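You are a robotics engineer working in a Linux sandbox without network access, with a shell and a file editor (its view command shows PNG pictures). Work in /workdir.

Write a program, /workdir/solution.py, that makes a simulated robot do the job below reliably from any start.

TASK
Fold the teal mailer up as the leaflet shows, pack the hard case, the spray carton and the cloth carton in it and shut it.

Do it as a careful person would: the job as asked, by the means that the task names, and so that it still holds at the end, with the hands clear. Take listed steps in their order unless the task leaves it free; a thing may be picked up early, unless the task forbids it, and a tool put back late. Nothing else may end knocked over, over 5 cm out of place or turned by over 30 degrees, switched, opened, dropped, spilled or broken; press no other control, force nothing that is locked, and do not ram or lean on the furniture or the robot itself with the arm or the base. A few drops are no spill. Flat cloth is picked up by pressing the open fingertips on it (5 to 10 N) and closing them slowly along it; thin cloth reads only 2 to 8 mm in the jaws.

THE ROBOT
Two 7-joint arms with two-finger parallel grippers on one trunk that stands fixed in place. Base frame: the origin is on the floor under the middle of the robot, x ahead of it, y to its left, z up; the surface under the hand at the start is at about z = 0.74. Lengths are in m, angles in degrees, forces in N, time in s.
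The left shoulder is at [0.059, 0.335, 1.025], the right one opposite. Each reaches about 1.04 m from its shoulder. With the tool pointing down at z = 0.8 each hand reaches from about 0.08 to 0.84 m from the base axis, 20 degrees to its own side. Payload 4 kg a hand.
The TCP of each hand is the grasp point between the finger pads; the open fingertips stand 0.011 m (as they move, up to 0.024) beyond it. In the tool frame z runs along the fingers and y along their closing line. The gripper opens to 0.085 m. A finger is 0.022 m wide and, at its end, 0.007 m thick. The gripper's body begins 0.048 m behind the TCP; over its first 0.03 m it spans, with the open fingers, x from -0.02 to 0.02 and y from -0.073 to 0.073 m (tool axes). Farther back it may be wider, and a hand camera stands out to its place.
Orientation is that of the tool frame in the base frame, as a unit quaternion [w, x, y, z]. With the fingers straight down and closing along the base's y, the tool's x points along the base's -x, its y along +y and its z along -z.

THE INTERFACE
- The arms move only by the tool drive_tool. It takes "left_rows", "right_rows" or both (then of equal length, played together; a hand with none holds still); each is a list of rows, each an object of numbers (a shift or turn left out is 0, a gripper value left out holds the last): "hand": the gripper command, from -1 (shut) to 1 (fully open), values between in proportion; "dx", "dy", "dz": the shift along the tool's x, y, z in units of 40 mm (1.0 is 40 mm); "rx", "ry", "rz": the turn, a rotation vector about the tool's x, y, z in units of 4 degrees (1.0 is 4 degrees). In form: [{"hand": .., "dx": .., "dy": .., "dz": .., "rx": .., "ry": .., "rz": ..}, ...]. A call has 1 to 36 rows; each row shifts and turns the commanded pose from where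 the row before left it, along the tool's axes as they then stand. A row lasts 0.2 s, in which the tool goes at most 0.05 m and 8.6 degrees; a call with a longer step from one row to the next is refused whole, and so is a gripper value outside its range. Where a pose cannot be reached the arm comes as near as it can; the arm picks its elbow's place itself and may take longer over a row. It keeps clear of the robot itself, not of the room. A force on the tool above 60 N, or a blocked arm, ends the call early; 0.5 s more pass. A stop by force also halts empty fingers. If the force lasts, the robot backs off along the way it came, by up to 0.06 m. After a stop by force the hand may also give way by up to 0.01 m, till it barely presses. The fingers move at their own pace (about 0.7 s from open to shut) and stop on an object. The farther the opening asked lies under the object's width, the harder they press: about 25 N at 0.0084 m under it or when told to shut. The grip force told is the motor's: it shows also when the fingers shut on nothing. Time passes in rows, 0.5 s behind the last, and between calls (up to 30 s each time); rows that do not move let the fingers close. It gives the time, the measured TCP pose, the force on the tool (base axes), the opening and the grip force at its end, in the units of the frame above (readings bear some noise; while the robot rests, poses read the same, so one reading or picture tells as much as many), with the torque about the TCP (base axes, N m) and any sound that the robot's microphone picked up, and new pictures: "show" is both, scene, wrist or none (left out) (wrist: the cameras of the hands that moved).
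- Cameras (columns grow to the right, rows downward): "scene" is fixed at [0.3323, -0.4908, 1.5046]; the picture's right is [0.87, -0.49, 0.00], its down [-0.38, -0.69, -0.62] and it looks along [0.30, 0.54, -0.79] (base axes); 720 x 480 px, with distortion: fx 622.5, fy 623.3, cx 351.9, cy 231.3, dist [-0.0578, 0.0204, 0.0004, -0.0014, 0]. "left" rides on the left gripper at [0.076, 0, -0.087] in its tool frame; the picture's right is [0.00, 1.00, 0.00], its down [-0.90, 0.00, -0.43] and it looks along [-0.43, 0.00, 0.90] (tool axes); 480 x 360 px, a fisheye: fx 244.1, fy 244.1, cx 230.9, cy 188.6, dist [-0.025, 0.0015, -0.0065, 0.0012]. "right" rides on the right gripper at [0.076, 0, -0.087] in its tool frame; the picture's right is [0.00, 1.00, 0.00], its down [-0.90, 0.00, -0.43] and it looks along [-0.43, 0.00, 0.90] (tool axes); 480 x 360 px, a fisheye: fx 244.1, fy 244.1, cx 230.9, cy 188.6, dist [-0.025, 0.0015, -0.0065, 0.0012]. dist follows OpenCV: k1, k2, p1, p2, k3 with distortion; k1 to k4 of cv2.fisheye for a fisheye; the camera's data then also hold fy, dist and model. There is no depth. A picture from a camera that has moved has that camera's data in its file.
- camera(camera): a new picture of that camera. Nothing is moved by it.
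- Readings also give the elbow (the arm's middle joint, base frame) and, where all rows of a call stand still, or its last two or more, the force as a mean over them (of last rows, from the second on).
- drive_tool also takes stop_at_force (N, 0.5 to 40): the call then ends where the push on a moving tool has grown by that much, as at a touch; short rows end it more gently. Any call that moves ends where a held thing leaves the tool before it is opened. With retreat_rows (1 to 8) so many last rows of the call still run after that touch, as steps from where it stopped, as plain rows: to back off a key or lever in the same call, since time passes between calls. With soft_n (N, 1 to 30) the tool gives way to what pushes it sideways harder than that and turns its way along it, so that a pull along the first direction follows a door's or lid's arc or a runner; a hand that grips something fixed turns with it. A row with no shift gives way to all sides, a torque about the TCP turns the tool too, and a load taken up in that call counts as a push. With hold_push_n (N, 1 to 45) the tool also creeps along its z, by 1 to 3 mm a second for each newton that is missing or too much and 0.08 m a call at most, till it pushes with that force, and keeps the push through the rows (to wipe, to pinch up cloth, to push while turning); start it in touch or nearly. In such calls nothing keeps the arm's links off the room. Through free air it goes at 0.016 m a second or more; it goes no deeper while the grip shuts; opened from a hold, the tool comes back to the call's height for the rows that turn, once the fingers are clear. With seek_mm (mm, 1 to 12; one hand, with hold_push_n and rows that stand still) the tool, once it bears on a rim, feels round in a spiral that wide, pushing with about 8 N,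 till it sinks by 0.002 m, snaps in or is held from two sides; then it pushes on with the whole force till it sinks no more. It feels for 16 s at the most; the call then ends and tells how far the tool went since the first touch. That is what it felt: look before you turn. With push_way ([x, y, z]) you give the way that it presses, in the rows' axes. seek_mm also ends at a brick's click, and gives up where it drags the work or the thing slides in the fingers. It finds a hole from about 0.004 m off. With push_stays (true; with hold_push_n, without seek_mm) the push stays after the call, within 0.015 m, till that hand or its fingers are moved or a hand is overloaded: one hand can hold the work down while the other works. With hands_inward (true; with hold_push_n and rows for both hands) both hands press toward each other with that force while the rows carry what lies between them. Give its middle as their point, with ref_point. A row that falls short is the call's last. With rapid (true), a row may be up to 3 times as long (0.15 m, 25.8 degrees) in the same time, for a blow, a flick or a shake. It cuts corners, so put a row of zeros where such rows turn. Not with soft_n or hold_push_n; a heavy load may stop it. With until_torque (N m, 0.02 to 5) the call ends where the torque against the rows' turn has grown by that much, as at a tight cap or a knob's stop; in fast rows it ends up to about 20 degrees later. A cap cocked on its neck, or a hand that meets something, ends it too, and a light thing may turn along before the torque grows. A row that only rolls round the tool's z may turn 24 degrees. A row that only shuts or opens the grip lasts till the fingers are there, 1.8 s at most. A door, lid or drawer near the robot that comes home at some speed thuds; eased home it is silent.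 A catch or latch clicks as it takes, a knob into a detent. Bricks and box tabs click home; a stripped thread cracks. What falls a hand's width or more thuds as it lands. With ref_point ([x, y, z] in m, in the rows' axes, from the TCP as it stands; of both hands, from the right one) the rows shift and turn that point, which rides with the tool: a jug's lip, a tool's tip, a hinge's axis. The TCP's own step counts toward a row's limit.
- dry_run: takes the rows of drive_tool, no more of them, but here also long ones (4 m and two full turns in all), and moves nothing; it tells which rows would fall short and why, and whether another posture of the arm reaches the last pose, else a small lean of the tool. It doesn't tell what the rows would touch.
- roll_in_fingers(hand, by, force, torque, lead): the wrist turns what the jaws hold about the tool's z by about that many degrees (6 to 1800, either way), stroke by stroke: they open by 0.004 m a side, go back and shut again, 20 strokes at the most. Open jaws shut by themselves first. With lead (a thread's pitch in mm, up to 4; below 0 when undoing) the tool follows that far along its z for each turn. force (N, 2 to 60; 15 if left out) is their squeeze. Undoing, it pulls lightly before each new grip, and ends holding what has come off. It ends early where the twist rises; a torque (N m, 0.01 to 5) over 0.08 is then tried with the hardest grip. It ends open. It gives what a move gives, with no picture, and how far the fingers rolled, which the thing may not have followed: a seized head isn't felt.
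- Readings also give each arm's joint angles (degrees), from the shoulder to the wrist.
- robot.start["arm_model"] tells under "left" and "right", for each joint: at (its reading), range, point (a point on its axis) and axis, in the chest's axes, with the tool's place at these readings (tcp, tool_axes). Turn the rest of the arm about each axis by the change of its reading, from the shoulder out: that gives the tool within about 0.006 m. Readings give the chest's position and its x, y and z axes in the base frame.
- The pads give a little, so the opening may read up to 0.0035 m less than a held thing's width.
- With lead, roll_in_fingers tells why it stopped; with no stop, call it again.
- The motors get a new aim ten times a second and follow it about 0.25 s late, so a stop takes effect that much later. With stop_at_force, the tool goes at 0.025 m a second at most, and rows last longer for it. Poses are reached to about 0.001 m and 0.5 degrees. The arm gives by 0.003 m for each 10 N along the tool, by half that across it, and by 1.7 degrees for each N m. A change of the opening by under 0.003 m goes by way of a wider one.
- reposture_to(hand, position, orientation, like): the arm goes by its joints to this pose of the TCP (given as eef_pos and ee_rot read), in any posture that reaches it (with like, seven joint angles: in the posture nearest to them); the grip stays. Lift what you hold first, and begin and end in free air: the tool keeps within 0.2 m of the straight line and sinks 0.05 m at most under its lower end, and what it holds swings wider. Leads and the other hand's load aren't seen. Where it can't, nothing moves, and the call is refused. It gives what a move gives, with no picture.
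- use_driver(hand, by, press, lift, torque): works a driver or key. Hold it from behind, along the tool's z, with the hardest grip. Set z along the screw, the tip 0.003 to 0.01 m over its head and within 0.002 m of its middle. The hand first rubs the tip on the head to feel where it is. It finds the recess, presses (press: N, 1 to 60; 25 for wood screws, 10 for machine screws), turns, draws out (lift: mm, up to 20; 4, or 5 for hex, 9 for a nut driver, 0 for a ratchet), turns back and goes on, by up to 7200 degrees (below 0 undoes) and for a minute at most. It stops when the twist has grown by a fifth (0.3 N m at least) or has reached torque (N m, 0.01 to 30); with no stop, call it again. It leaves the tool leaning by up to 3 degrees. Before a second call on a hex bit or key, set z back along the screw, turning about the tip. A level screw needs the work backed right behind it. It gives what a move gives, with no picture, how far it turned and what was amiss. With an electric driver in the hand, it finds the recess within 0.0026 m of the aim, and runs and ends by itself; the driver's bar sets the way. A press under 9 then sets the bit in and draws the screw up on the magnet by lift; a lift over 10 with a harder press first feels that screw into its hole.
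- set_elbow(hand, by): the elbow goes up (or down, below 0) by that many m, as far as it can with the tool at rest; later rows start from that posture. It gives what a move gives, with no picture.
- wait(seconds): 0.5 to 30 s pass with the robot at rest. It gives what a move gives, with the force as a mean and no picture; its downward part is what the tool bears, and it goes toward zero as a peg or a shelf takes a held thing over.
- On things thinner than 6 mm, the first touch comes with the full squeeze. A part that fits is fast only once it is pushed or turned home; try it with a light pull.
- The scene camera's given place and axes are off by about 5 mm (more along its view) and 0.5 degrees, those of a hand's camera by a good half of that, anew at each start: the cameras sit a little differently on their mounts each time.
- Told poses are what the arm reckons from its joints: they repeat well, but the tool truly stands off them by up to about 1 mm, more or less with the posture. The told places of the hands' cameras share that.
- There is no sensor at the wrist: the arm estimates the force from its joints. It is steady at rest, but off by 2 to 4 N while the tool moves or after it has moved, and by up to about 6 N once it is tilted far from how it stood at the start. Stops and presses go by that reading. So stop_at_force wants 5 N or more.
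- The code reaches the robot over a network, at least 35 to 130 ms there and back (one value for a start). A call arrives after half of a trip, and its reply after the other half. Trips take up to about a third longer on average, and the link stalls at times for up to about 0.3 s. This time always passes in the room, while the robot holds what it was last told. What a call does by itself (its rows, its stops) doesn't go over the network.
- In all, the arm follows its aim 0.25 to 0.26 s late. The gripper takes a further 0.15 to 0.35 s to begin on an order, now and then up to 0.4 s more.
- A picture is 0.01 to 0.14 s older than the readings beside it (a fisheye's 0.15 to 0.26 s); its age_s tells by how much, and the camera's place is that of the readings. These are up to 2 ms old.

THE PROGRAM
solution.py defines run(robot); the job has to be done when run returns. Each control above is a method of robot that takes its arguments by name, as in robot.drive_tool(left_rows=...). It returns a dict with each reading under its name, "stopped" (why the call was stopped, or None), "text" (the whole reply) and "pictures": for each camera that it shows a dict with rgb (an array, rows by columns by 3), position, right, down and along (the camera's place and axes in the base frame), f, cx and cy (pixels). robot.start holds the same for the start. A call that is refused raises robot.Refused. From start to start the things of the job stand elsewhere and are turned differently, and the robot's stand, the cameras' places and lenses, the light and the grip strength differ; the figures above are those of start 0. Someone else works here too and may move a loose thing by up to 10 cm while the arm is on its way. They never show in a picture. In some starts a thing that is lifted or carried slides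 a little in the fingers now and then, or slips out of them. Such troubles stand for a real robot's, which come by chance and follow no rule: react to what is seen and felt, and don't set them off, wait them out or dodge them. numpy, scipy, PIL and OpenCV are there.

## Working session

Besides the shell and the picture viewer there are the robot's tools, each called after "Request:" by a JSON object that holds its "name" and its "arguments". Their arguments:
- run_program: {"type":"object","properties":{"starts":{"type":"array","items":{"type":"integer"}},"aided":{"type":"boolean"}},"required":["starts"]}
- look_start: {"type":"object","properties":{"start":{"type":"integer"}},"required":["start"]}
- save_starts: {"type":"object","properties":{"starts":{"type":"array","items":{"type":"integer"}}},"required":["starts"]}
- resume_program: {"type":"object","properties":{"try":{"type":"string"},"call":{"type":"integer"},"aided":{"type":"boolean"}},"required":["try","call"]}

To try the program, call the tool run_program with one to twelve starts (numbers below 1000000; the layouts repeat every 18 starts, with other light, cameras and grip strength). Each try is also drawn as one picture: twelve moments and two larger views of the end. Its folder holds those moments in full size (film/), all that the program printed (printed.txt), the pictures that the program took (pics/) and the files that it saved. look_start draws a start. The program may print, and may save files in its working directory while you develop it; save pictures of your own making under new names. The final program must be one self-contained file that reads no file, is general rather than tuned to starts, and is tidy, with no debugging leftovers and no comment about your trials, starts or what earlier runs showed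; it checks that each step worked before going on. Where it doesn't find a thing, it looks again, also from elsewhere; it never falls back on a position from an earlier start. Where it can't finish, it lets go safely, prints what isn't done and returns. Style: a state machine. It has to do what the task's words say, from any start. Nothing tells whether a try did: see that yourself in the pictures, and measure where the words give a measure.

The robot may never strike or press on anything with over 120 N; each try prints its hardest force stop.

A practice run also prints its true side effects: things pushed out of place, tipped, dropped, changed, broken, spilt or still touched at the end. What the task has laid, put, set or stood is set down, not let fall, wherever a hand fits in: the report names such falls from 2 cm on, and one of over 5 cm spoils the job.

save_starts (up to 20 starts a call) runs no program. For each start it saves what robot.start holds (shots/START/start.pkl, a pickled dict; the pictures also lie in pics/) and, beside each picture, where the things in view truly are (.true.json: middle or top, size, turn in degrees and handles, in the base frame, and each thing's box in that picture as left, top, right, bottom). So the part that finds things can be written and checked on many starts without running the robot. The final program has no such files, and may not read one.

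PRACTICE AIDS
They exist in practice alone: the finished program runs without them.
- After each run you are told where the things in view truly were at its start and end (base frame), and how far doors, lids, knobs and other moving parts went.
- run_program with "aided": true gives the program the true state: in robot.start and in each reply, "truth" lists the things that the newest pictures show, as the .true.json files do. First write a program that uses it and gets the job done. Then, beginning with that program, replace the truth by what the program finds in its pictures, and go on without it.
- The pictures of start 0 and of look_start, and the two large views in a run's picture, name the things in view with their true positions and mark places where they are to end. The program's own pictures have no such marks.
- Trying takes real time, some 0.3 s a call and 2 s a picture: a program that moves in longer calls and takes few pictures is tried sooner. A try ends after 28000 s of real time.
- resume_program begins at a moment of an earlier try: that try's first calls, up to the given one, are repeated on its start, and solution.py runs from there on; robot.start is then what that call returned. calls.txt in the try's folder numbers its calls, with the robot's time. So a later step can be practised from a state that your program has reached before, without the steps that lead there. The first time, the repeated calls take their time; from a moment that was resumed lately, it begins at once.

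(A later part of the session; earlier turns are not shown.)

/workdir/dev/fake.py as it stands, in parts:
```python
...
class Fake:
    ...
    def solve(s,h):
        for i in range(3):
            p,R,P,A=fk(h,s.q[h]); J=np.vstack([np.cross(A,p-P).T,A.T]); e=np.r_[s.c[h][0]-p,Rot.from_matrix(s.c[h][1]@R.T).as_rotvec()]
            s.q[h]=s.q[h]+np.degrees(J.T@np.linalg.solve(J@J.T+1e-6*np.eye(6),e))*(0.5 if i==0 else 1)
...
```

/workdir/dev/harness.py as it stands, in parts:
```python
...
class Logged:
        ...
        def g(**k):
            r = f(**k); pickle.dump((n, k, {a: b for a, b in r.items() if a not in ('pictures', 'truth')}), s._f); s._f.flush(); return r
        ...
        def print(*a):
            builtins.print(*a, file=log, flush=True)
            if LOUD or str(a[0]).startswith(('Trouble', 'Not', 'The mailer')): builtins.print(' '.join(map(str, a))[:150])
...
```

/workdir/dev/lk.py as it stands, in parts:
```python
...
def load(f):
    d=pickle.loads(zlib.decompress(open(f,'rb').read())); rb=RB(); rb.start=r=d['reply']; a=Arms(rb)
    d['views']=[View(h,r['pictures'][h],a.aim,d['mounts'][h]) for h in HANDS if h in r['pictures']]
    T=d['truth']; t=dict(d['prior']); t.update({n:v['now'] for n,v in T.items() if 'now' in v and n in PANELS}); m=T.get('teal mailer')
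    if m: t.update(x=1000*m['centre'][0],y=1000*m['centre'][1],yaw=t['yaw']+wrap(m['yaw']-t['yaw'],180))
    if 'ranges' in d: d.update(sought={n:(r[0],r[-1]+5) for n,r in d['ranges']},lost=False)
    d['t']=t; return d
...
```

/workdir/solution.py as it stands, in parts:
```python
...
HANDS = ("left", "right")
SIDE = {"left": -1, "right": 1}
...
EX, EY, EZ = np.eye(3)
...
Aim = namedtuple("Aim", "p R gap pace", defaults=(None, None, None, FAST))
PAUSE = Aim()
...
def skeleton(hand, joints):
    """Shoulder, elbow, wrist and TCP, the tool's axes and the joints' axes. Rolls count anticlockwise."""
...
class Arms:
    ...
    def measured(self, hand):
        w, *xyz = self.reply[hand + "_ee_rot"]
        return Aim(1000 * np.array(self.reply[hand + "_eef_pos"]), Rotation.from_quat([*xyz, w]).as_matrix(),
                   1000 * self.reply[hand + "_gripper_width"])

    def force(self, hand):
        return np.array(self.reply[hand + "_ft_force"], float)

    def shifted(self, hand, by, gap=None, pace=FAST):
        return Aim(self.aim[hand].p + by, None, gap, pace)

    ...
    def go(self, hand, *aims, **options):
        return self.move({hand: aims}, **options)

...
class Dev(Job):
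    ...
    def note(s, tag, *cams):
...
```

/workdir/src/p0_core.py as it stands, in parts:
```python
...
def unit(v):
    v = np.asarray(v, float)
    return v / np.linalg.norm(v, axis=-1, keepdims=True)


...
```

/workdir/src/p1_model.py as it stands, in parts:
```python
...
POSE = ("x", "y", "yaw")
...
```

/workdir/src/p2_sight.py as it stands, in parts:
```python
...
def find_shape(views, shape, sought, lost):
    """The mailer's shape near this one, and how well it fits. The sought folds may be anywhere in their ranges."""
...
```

```bash
cd /workdir && cp solution.py dev/sol_058.py && cp -r src dev/src_058 && sed -n '1,/creasing the back/p' runs/058_start8/log.txt | cut -c1-150; sed -n '/left wing/,$p' runs/058_start8/log.txt | cut -c1-150; echo ------; sed -n '/locking the left/,$p' runs/058_start10/log.txt | cut -c1-150
```

```text
== t0 finding the things
survey q0.96 E302.5 M40
== t6 laying the blank straight
  spray carton s0.82 [ 366.5 -225.   163. ] err [-0.5  0.   0. ] 
  cloth carton s0.72 [ 381.5 -147.   149. ] err [1.5 1.  0. ] 
Trouble while laying the blank straight: stopped in row 1 (right hand): the held thing left the tool; the commanded pose is now the measured one
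  trouble x540 y30 yaw85
== t43 laying the blank straight
repose right 1 49 True pick
  cloth carton s0.70 [ 396.5 -269.   171. ] err [0.5 2.  0. ] 
repose right 0.5 16 True slide
hover q0.80 [-1.3  0.5 -0.3]
== t100 laying the blank straight
hover q0.92 [-1.6  0.1  0.1]
look4 t137 q0.90 x383 y40 yaw-89 | err x+4.0 y-2.0
== t137 creasing the back wall
== t593 folding the lid's left wing
repose left 0.5 21 True fold_flap
  flap held LLW160 L-4 x509
  flap free L-1 LLW96
look20 t623 q0.72  | err BW-2 LFE+5 x+3.7
== t623 folding the lid's right wing
look21 t642 q0.86 LLW94 x455 y-14 | err LFE+5 BW-1 x+2.2 y-1.4
repose right 0.5 22 True fold_flap
  flap held RLW155 L-4 x458
  flap free L-1 RLW92
look22 t672 q0.83  | err LFE+5 BW-2 x+3.9 y-1.5
== t672 folding the tuck flap
repose right 0.5 10 True crease_lid
  tuck pinched R e[-1,-1,0] g3.3 TF2
  tuck bent L e[0,3,4] g3.0 R e[0,1,3] g3.0 TF123 L-62 BW84
  tuck free TF66 L-32
look23 t705 q0.70 RIW90 | err x+3.2 y-1.3
== t705 packing the hard case
repose left 0.5 14 True pick
  hard case s0.91 [526.5 356.  137. ] err [2.5 1.  0. ] 
Trouble while packing the hard case: the fingers met something on their way to the hard case
look25 t724 q0.68  | err x+2.9 y-1.6
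== t724 packing the hard case
  hard case s0.86 [511.5 297.  133. ] err [2.5 0.  0. ] 
look27 t752 q0.71  | err x+3.9 y-1.5
  hard case s0.79 [1.  4.  0.7] err [ 3.9 -1.5  0. ] 
== t752 making room for the cartons
  hard case s0.79 [1.  4.  0.7] err [ 3.9 -1.5  0. ] 
repose left 0.5 14 True push_back
  pushed R e[0,1,4] g0.0 
look30 t776 q0.71  | err x+3.3
== t776 making room for the cartons
  hard case s0.80 [ 1.  28.  -0.1] err [ 2.3 -1.9  0. ] 
== t776 packing the spray carton
  spray carton s0.83 [ 371.5 -347.    90. ] err [-0.5 -3.   0. ] 
look33 t800 q0.73  | err x+2.9 y-1.9
  spray carton s0.76 [ 34.  -19.1  -0.1] err [ 2.9 -0.9  0. ] 
== t800 packing the cloth carton
repose right 0.5 13 True pick
  cloth carton s0.74 [ 396.5 -449.    -1. ] err [ 1.5 -3.  -1. ] 
  cloth carton s0.78 [ 395.5 -449.    -1. ] err [ 0.5 -3.  -1. ] 
Trouble while packing the cloth carton: stopped in row 22 (right hand): the held thing left the tool; the commanded pose is now the measured one
look37 t826 q0.74  | err x+2.6 y-1.3
== t826 packing the cloth carton
  cloth carton s0.72 [ 426.5 -209.    91. ] err [ 1.5 -2.   0. ] 
look39 t849 q0.74  | err x+2.9
  cloth carton s0.67 [-41. -21.  -2.] err [ 2.9 -1.  -1. ] 
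== t849 clearing the way for the lid's wings
  hard case s0.75 [ 1. 26.  0.] err [ 0.9 -2.   0. ] 
== t849 shutting the lid
  lid 20 L e[2,-1,7] g0.0 L20 BW91
  lid 42 L e[2,0,7] g0.0 R e[2,2,0] g85.1 L35
  curled L e[2,0,7] g0.0 R e[2,1,1] g42.2 TF117 L41
  entered L e[2,0,7] g0.0 R e[2,2,2] g42.5 L63
  lid 80 L e[2,0,6] g0.0 R e[3,4,1] g70.3 TF98 L75 FW84
  down L e[2,0,6] g0.0 R e[2,1,1] g70.3 TF88 L91
  front pushed R e[2,3,1] g70.3 FW86 x464 y-16 yaw-94
look42 t905 q0.59  | err FW+7 x+4.6 y-1.3
The mailer is folded, packed and shut.
------
== t451 locking the left side
repose right 0.5 143 True grip_front
look15 t478 q0.87 RWT90 y-67 | err RFE+5 LFE+7 y+1.2
repose left 1 14 True raise_side
look16 t501 q0.87  | err RFE+5 LFE+6 x+1.3
look17 t511 q0.85  | err RFE+5 LFE+6 x+2.4
repose left 0.5 249 True latch
  up LWT78 LIW11 LOW90 LFE90
  down L e[-1,2,4] g32.6 LIW55 LWT99
  squeezed LIW107 LWT70 LBE90
  pecked L e[0,0,14] g12.2 
  squeezed L e[1,0,1] g16.0 LIW100 LWT73
  pecked L e[-1,1,14] g11.5 LIW108 LWT70
  pecked L e[-1,0,14] g11.2 
  pecked L e[-1,-1,14] g10.2 
look18 t567 q0.78 LFE88 LIW63 | err RFE+5 LFE+6 LIW+8 x+1.3
== t567 locking the left side
Trouble while locking the left side: stopped in row 7 (left hand): the arm was blocked (upper arm on something outside); the commanded pose is now the
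  trouble R e[0,0,0] g2.9 LWT54 y-65
Not done: locking the left side; folding the lid's left wing; folding the lid's right wing; folding the tuck flap; packing the hard case; making room 
```

View /workdir/runs/058_start8/film.png

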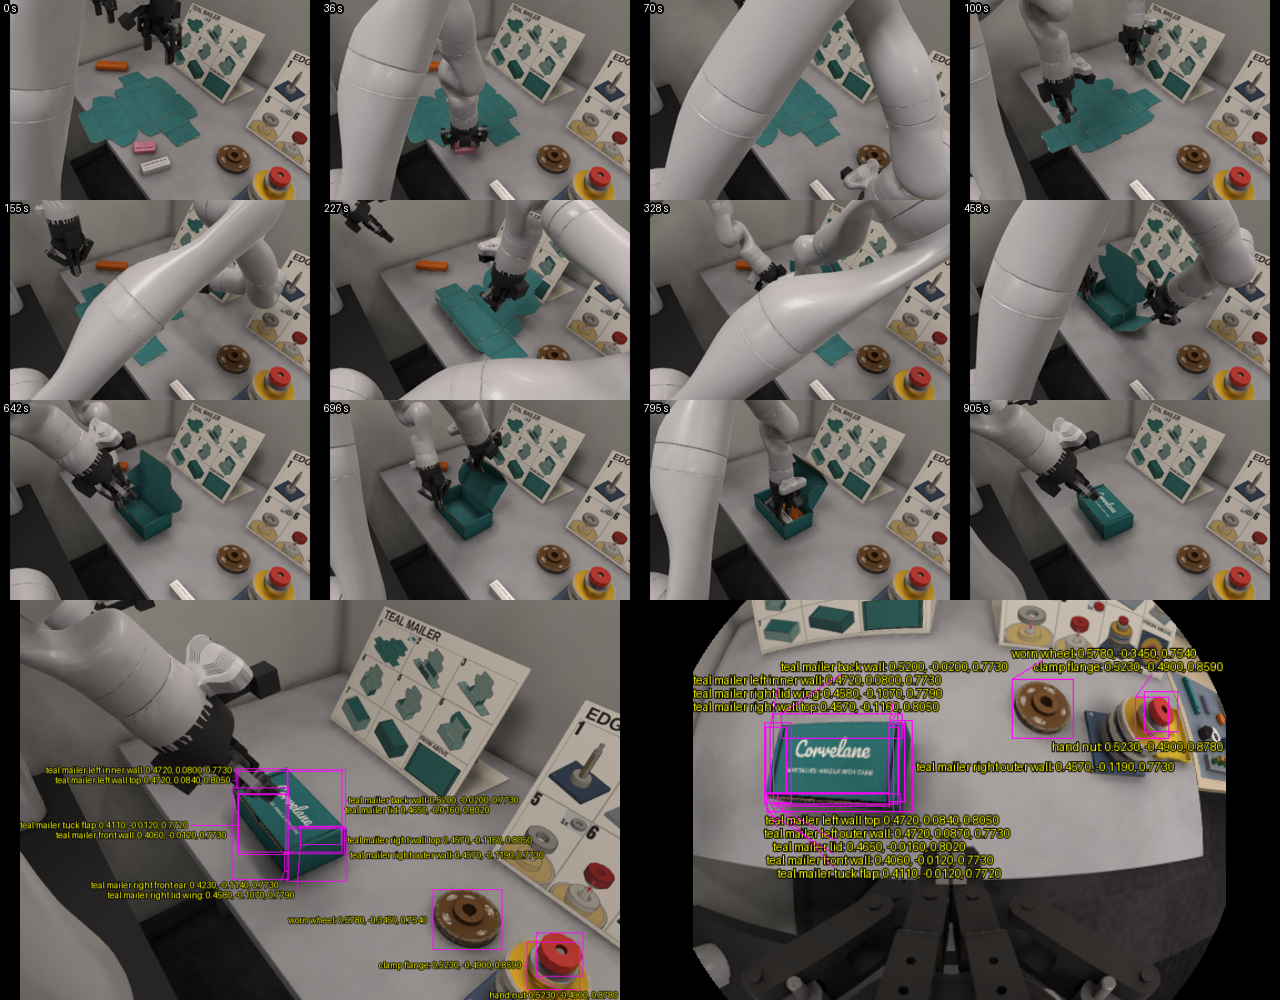

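```bash
cd /workdir && cat > dev/calls.py <<'E'
import pickle,sys,numpy as np
def calls(d):
    f=open(d+'/calls.pkl','rb'); o=[]
    while 1:
        try: o.append(pickle.load(f))
        except EOFError: return o
if __name__=='__main__':
    h=sys.argv[2]
    for n,k,r in calls(sys.argv[1]):
        if float(sys.argv[3])<=r['t']<=float(sys.argv[4]):
            R=k.get(h+'_rows') or []; g=[round((x['hand']+1)*42.5,1) for x in R if 'hand' in x]
            print(r['t'],n[:3],len(R),g[-2:],(1000*np.array(r[h+'_eef_pos'])).round().astype(int),'F',np.round(r[h+'_ft_force']).astype(int),'g%.1f/%.0f'%(1000*r[h+'_gripper_width'],r[h+'_finger_force']),*([np.round(r[h+'_joint angles']).astype(int),round(1000*r[h+'_elbow'][1])] if 'q' in sys.argv else []),'click'*('click' in r['text']),(r['stopped'] or '')[:40])
E
python3 dev/calls.py runs/058_start10 left 518 570; python3 dev/calls.py runs/058_start10 left 558 575 q;  python3 dev/calls.py runs/058_start10 right 428 450; grep -n "camera" runs/058_start10/calls.txt | tail -16 | tr '\n' ';'; ls runs/058_start10/pics | grep png | tail -18 | tr '\n' ' '; grep -h -A3 "  down.*IW" runs/058*/log.txt | cut -c1-100
```

```text
518.4 rep 0 [] [ 504  210 1010] F [ 1 -1  0] g0.0/27  
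521.2 dri 4 [60.0] [504 209 844] F [0 0 1] g60.8/0  
525.9 dri 20 [] [506  20 817] F [ 0 -1  2] g60.8/0  
528.1 dri 18 [38.0, 32.0] [508  23 798] F [ 0  1 -1] g32.6/2  stopped in row 8 (left hand): the held t
531.3 dri 13 [32.0] [509  24 782] F [1 5 6] g32.6/3  
535.8 dri 14 [12.0, 13.0] [507  33 779] F [ 1 -1  0] g12.8/0  
539.8 dri 17 [9.8] [507  33 772] F [-1  4 30] g12.2/6  
543.0 dri 5 [14.0] [506  32 779] F [-2 -2  3] g16.0/4  
547.4 dri 17 [9.2] [507  34 773] F [-3  2 27] g11.5/4  
549.5 dri 5 [14.0] [506  34 778] F [ 0 -1  0] g14.1/0  
553.5 dri 17 [10.4] [506  34 773] F [-6  2 28] g11.2/4  
555.7 dri 5 [14.0] [506  33 778] F [0 1 0] g14.4/0  
560.1 dri 17 [8.6] [506  34 772] F [-4  3 30] g10.2/6  
562.2 dri 5 [14.0] [505  34 778] F [ 1  0 -1] g14.1/0  
565.4 dri 9 [32.0] [462 123 893] F [ 1 -1  0] g32.0/0  
567.0 dri 5 [0.0] [ 372  103 1020] F [ 0 -1  0] g0.0/25  
560.1 dri 17 [8.6] [506  34 772] F [-4  3 30] g10.2/6 [  70   48   34  115 -124    0   72] 36  
562.2 dri 5 [14.0] [505  34 778] F [ 1  0 -1] g14.1/0 [  70   48   34  116 -124    0   72] 37  
565.4 dri 9 [32.0] [462 123 893] F [ 1 -1  0] g32.0/0 [  17   26  -18  108 -160  -41  132] 282  
567.0 dri 5 [0.0] [ 372  103 1020] F [ 0 -1  0] g0.0/25 [  37    1  -21  122 -138  -46   95] 333  
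570.3 dri 27 [] [556 138 925] F [0 0 0] g0.0/25 [ -21   38  -50   96 -164  -41  152] 429  stopped in row 7 (left hand): the arm wa
430.7 dri 17 [9.2] [506 -88 773] F [-5 -3 29] g10.2/3  
432.8 dri 5 [14.0] [505 -89 777] F [ 1 -1 -3] g14.4/0  
437.2 dri 17 [10.4] [505 -88 773] F [-6 -4 30] g10.9/1  
439.4 dri 5 [14.0] [505 -89 778] F [ 1  0 -1] g13.4/0  
443.8 dri 17 [8.6] [505 -88 771] F [-5 -2 26] g9.6/2 click 
445.8 dri 5 [14.0] [505 -89 778] F [ 0  0 -1] g14.4/0  
449.1 dri 9 [32.0] [ 461 -180  892] F [ 0 -1 -1] g32.3/0  
197:197 497.6 s camera;198:198 497.7 s camera;201:201 507.9 s camera;202:202 507.9 s camera;208:208 526.0 s camera;209:209 526.0 s camera;212:212 531.3 s camera;214:214 535.8 s camera;216:216 539.8 s camera;218:218 543.0 s camera;220:220 547.5 s camera;222:222 549.6 s camera;224:224 553.6 s camera;226:226 555.7 s camera;228:228 560.1 s camera;233:233 570.4 s camera;238_right.png 239_left.png 241_left.png 242_right.png 243_left.png 249_left.png 250_right.png 253_left.png 255_left.png 258_left.png 260_left.png 262_left.png 264_left.png 266_left.png 268_left.png 270_left.png 273_left.png 276_scene.png   down RIW60 RWT99
  squeezed RIW110 RWT69 RBE90
  pecked R e[-1,0,15] g10.2 
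  pecked R e[-1,0,14] g10.2 
--
  down L e[-1,2,4] g32.6 LIW55 LWT99
  squeezed LIW107 LWT70 LBE90
  pecked L e[0,0,14] g12.2 
  squeezed L e[1,0,1] g16.0 LIW100 LWT73
--
  down RIW58 RWT99
  squeezed R e[-1,-1,2] g16.4 RIW99 RWT73 RFE90 y62
  pecked R e[1,0,13] g11.5 RIW91 RWT90 heard: click,click
look13 t428 q0.84 x508 | err x-1.6 y-1.4
--
  down L e[-1,1,2] g32.8 LIW56 LWT99
  squeezed L e[2,0,3] g16.7 LIW97 LWT75 LFE90 LBE90
  pecked L e[0,1,12] g10.4 LIW88 LWT91 heard: click,click
look17 t518 q0.83  | err RBE-8
--
  down R e[2,1,3] g32.5 RIW56 RWT99
  squeezed RIW99 RWT80 RBE90 heard: click,click
  pecked L e[0,1,3] g2.9 R e[0,1,13] g10.7 RIW89 RWT91
look18 t493 q0.86  | err LFE+6 RFE+5 x+1.4 y+1.2
--
  down LIW58 LWT99 LBE90
  squeezed LIW98 LWT81 heard: click,click
  pecked L e[1,1,13] g9.9 LIW87 LWT94
look22 t584 q0.87  | err RFE+5 RBE+4 LFE+5
--
  down L e[0,1,3] g3.0 RIW59 RWT99
  squeezed L e[1,1,3] g3.3 RIW99 RWT80 heard: click,click
  pecked L e[0,1,3] g3.3 R e[-1,0,12] g9.6 RIW88 RWT92
look15 t504 q0.85  | err LFE+8 x+3.7
--
  down LIW58 LWT99
  squeezed LIW99 LWT80 heard: click,click
  pecked L e[1,-1,13] g10.0 LIW87 LWT93
look19 t593 q0.82 LIW89 LWT90 | err LFE+5 x+3.2
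```

```bash
cd /workdir && cat > /tmp/x.py <<'E'
h='left'
a.go(h, Aim(gap=9.8), PAUSE, a.shifted(h, -14 * EZ, pace=3), *[PAUSE] * 4)
def T(t): print(t, a.force(h).round(), 'g%.1f'%a.measured(h).gap, a.reply[h+'_finger_force'], a.heard.count('click'))
T('peck')
for g in (6.5,3,0):
    a.go(h, Aim(gap=g), PAUSE, PAUSE); T(g)
j.note('end',h)
E
python3 build.py help loud first=99 resume=runs/058_start10/look17.pkz x="$(cat /tmp/x.py)"
cat > dev/ikfit.py <<'E'
import sys,glob; sys.path[:0]=['/workdir','/workdir/dev']
from calls import calls
from solution import *
from multiprocessing import Pool
D=[]
for d in sys.argv[1:]:
    C=calls(d)
    for (_,_,r0),(n,k,r) in zip(C,C[1:]):
        if n!='drive_tool' or r['stopped']: continue
        for h in HANDS:
            if k.get(h+'_rows'):
                sg=np.array([SIDE[h],1,-SIDE[h],1,-SIDE[h],1,-SIDE[h]]); q0,q1=sg*r0[h+'_joint angles'],sg*r[h+'_joint angles']
                if np.abs(q1-q0).max()>12: D.append((d[-7:],r['t'],h,q0,q1,k[h+'_rows']))
def sim(h,q,rows,W=np.ones(7),lam=1e-5):
    P,R,_=skeleton(h,q); p=P[3]
    for r in rows:
        d=np.array([r.get(k,0) for k in('dx','dy','dz')])*40; w=np.array([r.get(k,0) for k in('rx','ry','rz')])*4
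        if not d.any() and not w.any(): continue
        R0=R
        for i in range(2):
            p=p+R0@d/2; R=R@Rotation.from_rotvec(np.radians(w/2)).as_matrix()
            for it in range(2):
                P,Rq,A=skeleton(h,q); e=np.r_[(p-P[3])/1000,cv2.Rodrigues(R@Rq.T)[0].ravel()]
                J=np.c_[np.cross(A,P[3]-P[[0,0,1,1,2,2,2]])/1000,A].T
                q=q+np.degrees(W*(J.T@np.linalg.solve((J*W)@J.T+lam*np.eye(6),e)))
    return q
def one(x):
    n,t,h,q0,q1,rows=x; q=sim(h,q0,rows); return np.linalg.norm(skeleton(h,q)[0][1]-skeleton(h,q1)[0][1]),q
if __name__=='__main__':
    R=Pool(2).map(one,D); E=np.array([r[0] for r in R]); print(len(E),np.percentile(E,[50,75,90,97,100]).round(1))
    for i in np.argsort(-E)[:10]: print(*D[i][:3],len(D[i][5]),round(E[i]),D[i][3].round().astype(int),D[i][4].round().astype(int),R[i][1].round().astype(int))
E
OMP_NUM_THREADS=1 python3 dev/ikfit.py runs/058_start*
```

```text
592 [  3.6   7.3  14.   45.2 111.5]
_start8 227.0 right 13 111 [-23  67  79 115 -72  54  -5] [-40  70 111 106 -60  89 -17] [-44  55  98 106 -48  74 -27]
_start5 198.8 right 13 110 [-24  67  79 116 -72  53  -4] [-40  70 111 106 -60  89 -17] [-44  56  99 106 -49  74 -27]
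start11 133.3 right 13 109 [-11  54  61 112 -56  36 -12] [-38  50  89 105 -44  66 -29] [-35  35  72 105 -24  56 -47]
start10 449.1 right 9 93 [ 23  45  25 122  71 -39 -39] [ -21   40   69  112  125  -56 -106] [ -11   29   47  113  141  -44 -121]
_start8 568.4 left 3 91 [ -46    8   17  136   70    7 -101] [-40  35  46 138  58 -43 -78] [-19  30  17 137  44 -30 -60]
_start5 479.1 right 9 91 [ 25  45  23 122  72 -38 -38] [ -20   39   67  112  126  -55 -107] [  -9   28   46  113  143  -44 -121]
_start8 502.1 right 9 85 [ 23  45  25 121  72 -39 -40] [ -20   40   67  111  126  -56 -108] [ -11   29   48  112  141  -45 -121]
_start8 642.5 right 12 72 [  21   28  -30  115   42   51 -126] [-11 -24  45 133  -4  36  38] [ 13 -20  33 134 -21  40  60]
_start5 645.4 right 12 68 [   7   26   -9  114   32   45 -116] [-22 -24  49 132   3  34  27] [ -1 -19  39 133 -16  36  50]
start11 114.7 right 21 67 [ 14  36  61 104 -35  62  -1] [ 68  42  10 119 -81  43  59] [ 56  46  26 118 -86  54  60]
```

Request:
{"name": "resume_program", "arguments": {"try": "058_start10", "call": 214, "aided": true}}

```text
start 10: the program ran to its end; ended at 543 s after 5 calls; force stops 0; side effects: mo box front is still touched; mo box left side is still touched; mo box left roll is still touched; mo box left inner is still touched; picture: runs/059_start10/film.png
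truly, at the start (base frame, m): teal mailer middle [0.321, 0.066, 0.741], turned -90.0 degrees; hard case middle [0.456, 0.385, 0.757], turned -30.0 degrees; teal mailer inside top [0.325, 0.066, 0.743], turned -90.0 degrees; spray carton middle [0.386, -0.3, 0.751], turned 152.0 degrees; cloth carton middle [0.566, -0.203, 0.749], turned 58.0 degrees; teal mailer left lid wing middle [0.496, 0.182, 0.741], turned to 0.0 degrees (shut 90.0, open 0.0); teal mailer left back ear middle [0.407, 0.191, 0.741], turned to 0.0 degrees (shut 90.0, open 0.0); teal mailer lid middle [0.496, 0.067, 0.741], turned to -0.0 degrees (shut 90.0, open 0.0); teal mailer tuck flap middle [0.579, 0.067, 0.741], turned to -0.0 degrees (shut 90.0, open 0.0); worn wheel middle [0.528, -0.345, 0.754], turned -50.0 degrees; teal mailer back wall middle [0.41, 0.066, 0.741], turned to -0.0 degrees (shut 90.0, open 0.0); teal mailer right lid wing middle [0.497, -0.049, 0.741], turned to 0.0 degrees (shut 90.0, open 0.0); teal mailer left outer wall middle [0.321, 0.201, 0.741], turned to -0.0 degrees (shut 90.0, open 0.0); teal mailer left wall top middle [0.32, 0.236, 0.741], turned to 0.0 degrees (shut 90.0, open 0.0); teal mailer right back ear middle [0.409, -0.059, 0.741], turned to 0.0 degrees (shut 90.0, open 0.0); hand nut middle [0.473, -0.49, 0.878], turned -90.0 degrees
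truly, at the end (base frame, m): teal mailer middle [0.507, -0.067, 0.742], turned -90.0 degrees; hard case middle [0.456, 0.385, 0.757], turned -30.0 degrees; teal mailer inside top [0.511, -0.067, 0.743], turned -90.0 degrees; spray carton middle [0.385, -0.343, 0.751], turned 90.0 degrees; cloth carton middle [0.61, -0.43, 0.749], turned 0.0 degrees; teal mailer left outer wall middle [0.508, 0.037, 0.773], turned to 89.8 degrees (shut 90.0, open 0.0); teal mailer left inner wall middle [0.508, 0.03, 0.775], turned to 99.6 degrees (shut 90.0, open 0.0); teal mailer left front ear middle [0.476, 0.034, 0.772], turned to 89.5 degrees (shut 90.0, open 0.0); teal mailer left back ear middle [0.54, 0.033, 0.772], turned to 89.5 degrees (shut 90.0, open 0.0); teal mailer left wall top middle [0.508, 0.033, 0.805], turned to 80.8 degrees (shut 90.0, open 0.0); teal mailer right front ear middle [0.475, -0.167, 0.772], turned to 89.5 degrees (shut 90.0, open 0.0); teal mailer front wall middle [0.45, -0.066, 0.773], turned to 89.3 degrees (shut 90.0, open 0.0); teal mailer right wall top middle [0.507, -0.167, 0.805], turned to 89.5 degrees (shut 90.0, open 0.0); teal mailer right inner wall middle [0.507, -0.163, 0.774], turned to 89.9 degrees (shut 90.0, open 0.0); teal mailer right outer wall middle [0.507, -0.17, 0.773], turned to 89.6 degrees (shut 90.0, open 0.0); teal mailer right back ear middle [0.539, -0.167, 0.772], turned to 89.5 degrees (shut 90.0, open 0.0)
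truly, parts that move: teal mailer left lid wing turns from 90 (shut) to 0 (open) degrees: 0 at the start, 0 to 1 on the way, 1 at the end; teal mailer left back ear turns from 90 (shut) to 0 (open) degrees: 0 at the start, -77.7 to 155.7 on the way, 89.5 at the end; teal mailer lid turns from 90 (shut) to 0 (open) degrees: -0 at the start, -0.1 to 8.3 on the way, 0.7 at the end; teal mailer tuck flap turns from 90 (shut) to 0 (open) degrees: -0 at the start, -0 to 1.4 on the way, 0.9 at the end; teal mailer back wall turns from 90 (shut) to 0 (open) degrees: -0 at the start, -0.4 to 162.1 on the way, 88.8 at the end; teal mailer right lid wing turns from 90 (shut) to 0 (open) degrees: 0 at the start, 0 to 0 on the way, 0 at the end; teal mailer left outer wall turns from 90 (shut) to 0 (open) degrees: -0 at the start, -1 to 90.4 on the way, 89.8 at the end; teal mailer left wall top turns from 90 (shut) to 0 (open) degrees: 0 at the start, -0.7 to 99.3 on the way, 80.8 at the end
peck [ 1.  2. 17.] g12.2 5.9 0
6.5 [-2.  2. 11.] g9.6 10.7 0
3 [-2.  3. 12.] g9.6 18.0 2
0 [ 1.  2. 13.] g9.6 32.3 2
  end L e[-1,1,6] g9.6 LOW90 LIW100 LFE90 LBE90 LWT81 RFE90 FW89 RWT90 RIW90 ROW90 RBE90 x507 y-67 yaw-90 heard: click,clickt: 543.0
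The mailer is folded, packed and shut.
```

```bash
cd /workdir && cat > dev/ikfit2.py <<'E'
from ikfit import *
# regress the null-space deviation on features integrated along the pinv path
def feats(x):
    n,t,h,q0,q1,rows=x; q=q0.copy(); F=np.zeros(7*4+1); nv0=None
    rows=[r for r in rows if any(r.get(k,0) for k in('dx','dy','dz','rx','ry','rz'))]
    for r in rows:
        qn=sim(h,q,[r]); P,R,A=skeleton(h,(q+qn)/2); J=np.c_[np.cross(A,P[3]-P[[0,0,1,1,2,2,2]])/1000,A].T
        nv=np.linalg.svd(J)[2][-1]
        if nv0 is not None and nv@nv0<0: nv=-nv
        nv0=nv; lim=np.array([175,126,175,145,175,117,175])
        F[:7]+=nv*(qn-q); F[7:14]+=nv*q/100; F[14:21]+=nv*(q/lim)**3; F[21:28]+=nv*(q-q0)/100; q=qn
    return F,nv0@(q1-q)
if __name__=='__main__':
    R=Pool(2).map(feats,D); X=np.array([r[0] for r in R]); y=np.array([r[1] for r in R]); print(y.std())
    for name,c in (('w',range(7)),('centre',range(7,14)),('cubic',range(14,21)),('anchor',range(21,28)),('all',range(28))):
        c=list(c); b=np.linalg.lstsq(X[:,c],y,rcond=1e-3)[0]; print(name,(y-X[:,c]@b).std().round(2),b.round(2))
E
OMP_NUM_THREADS=1 python3 dev/ikfit2.py runs/058_start*
```

```text
7.884847637589645
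w 5.87 [-1.13 -0.98 -0.79  0.   -1.25 -1.26 -1.13]
centre 7.49 [-1.09  4.07 -0.55  0.   -0.25 -0.4  -0.33]
cubic 7.57 [-17.86  14.58   3.38   0.    -2.7   -2.01  -1.18]
anchor 7.06 [-2.99 -1.46  1.5  -0.   -2.72 -3.01 -1.55]
all 5.5 [-1.05 -0.8  -0.49 -0.   -1.06 -1.03 -0.98 -0.96  1.38  0.2  -0.    0.44
 -1.39  0.07  3.15  0.56 -1.61  0.   -1.12  1.92 -1.44  2.06 -0.24 -3.08
  0.   -0.35  0.8   0.14]
```

```bash
cd /workdir && cat > dev/ikfit2.py <<'E'
from ikfit import *
def sw(h,q):
    P=skeleton(h,q)[0]; a=unit(P[2]-P[0]); u=unit(EZ-a*a[2]); e=P[1]-P[0]; return np.degrees(np.arctan2(np.cross(a,u)@e,u@e))
def man(h,q):
    P,R,A=skeleton(h,q); J=np.c_[np.cross(A,P[3]-P[[0,0,1,1,2,2,2]])/1000,A].T; return np.log(np.linalg.det(J@J.T))
N=['elb','swhold','swpull','up','out','man','j1','j2','j3','j5','j6','j7','y130']
def feats(x):
    n,t,h,q0,q1,rows=x; q=q0.copy(); F=np.zeros(len(N)); nv0=None
    rows=[r for r in rows if any(r.get(k,0) for k in('dx','dy','dz','rx','ry','rz'))]
    for r in rows:
        qn=sim(h,q,[r]); m=(q+qn)/2; P,R,A=skeleton(h,m); J=np.c_[np.cross(A,P[3]-P[[0,0,1,1,2,2,2]])/1000,A].T
        nv=np.linalg.svd(J)[2][-1]
        if nv0 is not None and nv@nv0<0: nv=-nv
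        nv0=nv; de=(skeleton(h,m+nv)[0][1]-P[1])/7; ds=sw(h,m+nv)-sw(h,m)
        F+=[de@(skeleton(h,qn)[0][1]-skeleton(h,q)[0][1])/7,ds*(sw(h,qn)-sw(h,q)),ds*sw(h,m)/100,de[2],-SIDE[h]*de[1],10*(man(h,m+nv)-man(h,m)),*(nv*(qn-q))[[0,1,2,4,5,6]],-SIDE[h]*de[1]*max(0,150+SIDE[h]*P[1,1])/100]; q=qn
    return F,nv0@(q1-q)
if __name__=='__main__':
    R=Pool(2).map(feats,D); X=np.array([r[0] for r in R]); y=np.array([r[1] for r in R]); print(y.std())
    for c in [[i] for i in range(len(N))]+[[0,1],list(range(len(N)))]:
        b=np.linalg.lstsq(X[:,c],y,rcond=1e-3)[0]; print([N[i] for i in c][:3],(y-X[:,c]@b).std().round(2),b.round(2))
E
OMP_NUM_THREADS=1 python3 dev/ikfit2.py runs/058_start*
```

```text
7.884847637589645
['elb'] 7.84 [0.26]
['swhold'] 7.6 [0.7]
['swpull'] 7.88 [0.45]
['up'] 7.88 [-0.38]
['out'] 7.82 [0.36]
['man'] 7.7 [3.03]
['j1'] 7.87 [0.04]
['j2'] 7.88 [-0.15]
['j3'] 7.37 [0.33]
['j5'] 7.53 [-0.33]
['j6'] 7.88 [0.06]
['j7'] 7.36 [-0.26]
['y130'] 7.88 [-0.37]
['elb', 'swhold'] 7.6 [-0.19  0.8 ]
['elb', 'swhold', 'swpull'] 5.72 [ 0.    0.25  7.23  6.33  0.45  1.69 -1.04 -1.12 -0.77 -1.15 -1.17 -1.04
 -2.97]
```

```bash
cd /workdir && cat > dev/ev2.py <<'E'
"""per run and camera: mean pose error over the looks"""
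from lk import *
from multiprocessing import Pool
cv2.setNumThreads(1)
def one(f):
    d=load(f); o=[]
    if 'sought' not in d or 'teal mailer' not in d['fresh'] or d['truth']['teal mailer']['tilt']>1: return o
    for v in d['views']:
        s,q=find_shape([v],d['prior'],d['sought'],False); m=v.mount; v.mount=np.zeros(6); s0,q0=find_shape([v],d['prior'],d['sought'],False)
        o.append((v.hand,m,[s[k]-d['t'][k] for k in POSE]+[q]+[s0[k]-d['t'][k] for k in POSE]+[q0]))
    return o
if __name__=='__main__':
    np.set_printoptions(suppress=True,linewidth=200)
    for a in sys.argv[1:]:
        R=sum(Pool(2).map(one,sorted(glob.glob(a+'/look*.pkz'))),[])
        for h in HANDS:
            E=np.array([r[2] for r in R if r[0]==h]); print(a[5:],h[0],np.median(E,0)[:4].round(2),'sd',E.std(0)[:2].round(1),'raw',np.median(E,0)[4:].round(1),[r[1] for r in R if r[0]==h][0].round(1))
E
OMP_NUM_THREADS=1 python3 dev/ev2.py runs/057_start* runs/058_start*
```

```text
057_start1 l [-1.59 -0.21 -0.05  0.87] sd [0.6 0.5] raw [ 3.3 -2.8  0.2  0.8] [-0.5  1.8  1.9 -0.3 -0.4  0.3]
057_start1 r [-1.4  -1.58 -0.28  0.9 ] sd [0.3 0.6] raw [-1.8 -2.3 -0.4  0.8] [ 0.4  0.6 -4.7  0.1 -0.1  0. ]
057_start3 l [0.94 2.27 0.11 0.88] sd [0.5 0.7] raw [-3.9  4.3 -0.3  0.8] [ 1.7 -3.2  3.7  0.2  0.2 -0.3]
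057_start3 r [ 1.42  1.49 -0.14  0.91] sd [0.6 0.5] raw [ 2.   1.6 -0.4  0.9] [-0.4 -0.3 -0.1 -0.   0.1 -0.2]
057_start6 l [-0.53  0.58  0.2   0.87] sd [0.9 0.4] raw [ 2.   1.4 -0.1  0.7] [ 0.3  3.  -5.9 -0.   0.1 -0.2]
057_start6 r [-1.   -0.1  -0.28  0.9 ] sd [0.7 0.6] raw [ 0.1 -1.3 -0.3  0.8] [-0.5  2.  -4.3  0.1 -0.1  0.1]
057_start9 l [-1.07  0.24  0.41  0.89] sd [0.6 0.5] raw [-0.   8.1  0.4  0.8] [ 3.7  0.8 -3.  -0.   0.7 -0.1]
057_start9 r [-0.57  0.11  0.22  0.91] sd [0.3 0.6] raw [-1.4  1.6 -0.2  0.8] [ 3.1 -1.1 -3.5  0.1 -0.1 -0.3]
058_start10 l [1.51 0.11 0.24 0.87] sd [0.8 0.5] raw [ 3.1 -2.8  0.1  0.8] [-1.   1.1  0.2 -0.1 -0.3  0. ]
058_start10 r [ 2.37 -0.48 -0.3   0.92] sd [0.6 0.6] raw [ 5.4 -2.2 -0.6  0.9] [-0.   1.8 -3.3 -0.1 -0.2 -0.2]
058_start11 l [-0.36  0.11 -0.18  0.87] sd [2.7 0.7] raw [ 5.6 -0.  -0.2  0.7] [ 1.   2.6  1.7 -0.4 -0.1  0.1]
058_start11 r [-1.23 -0.62  0.    0.84] sd [2.8 1.3] raw [-0.  -0.4 -0.1  0.8] [ 1.4  2.1 -3.6  0.1 -0.1  0. ]
058_start5 l [ 0.61 -0.01 -0.25  0.86] sd [0.7 0.8] raw [ 4.7  0.7 -0.2  0.9] [ 0.1  2.9 -1.4 -0.2  0.1  0. ]
058_start5 r [ 1.37  1.57 -0.22  0.86] sd [2.2 0.8] raw [ 4.   4.4 -0.4  0.8] [ 1.4  0.5  2.3 -0.3  0.2 -0.1]
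058_start8 l [ 2.7  -0.48  0.15  0.78] sd [0.6 0.9] raw [ 1.5 -0.8  0.4  0.8] [ 0.5 -1.6  0.3  0.1 -0.1  0.3]
058_start8 r [ 3.75 -1.47  0.02  0.85] sd [2.2 0.9] raw [ 3.6 -1.8 -0.2  0.8] [ 0.2  0.3 -2.1  0.1 -0.  -0.1]
```

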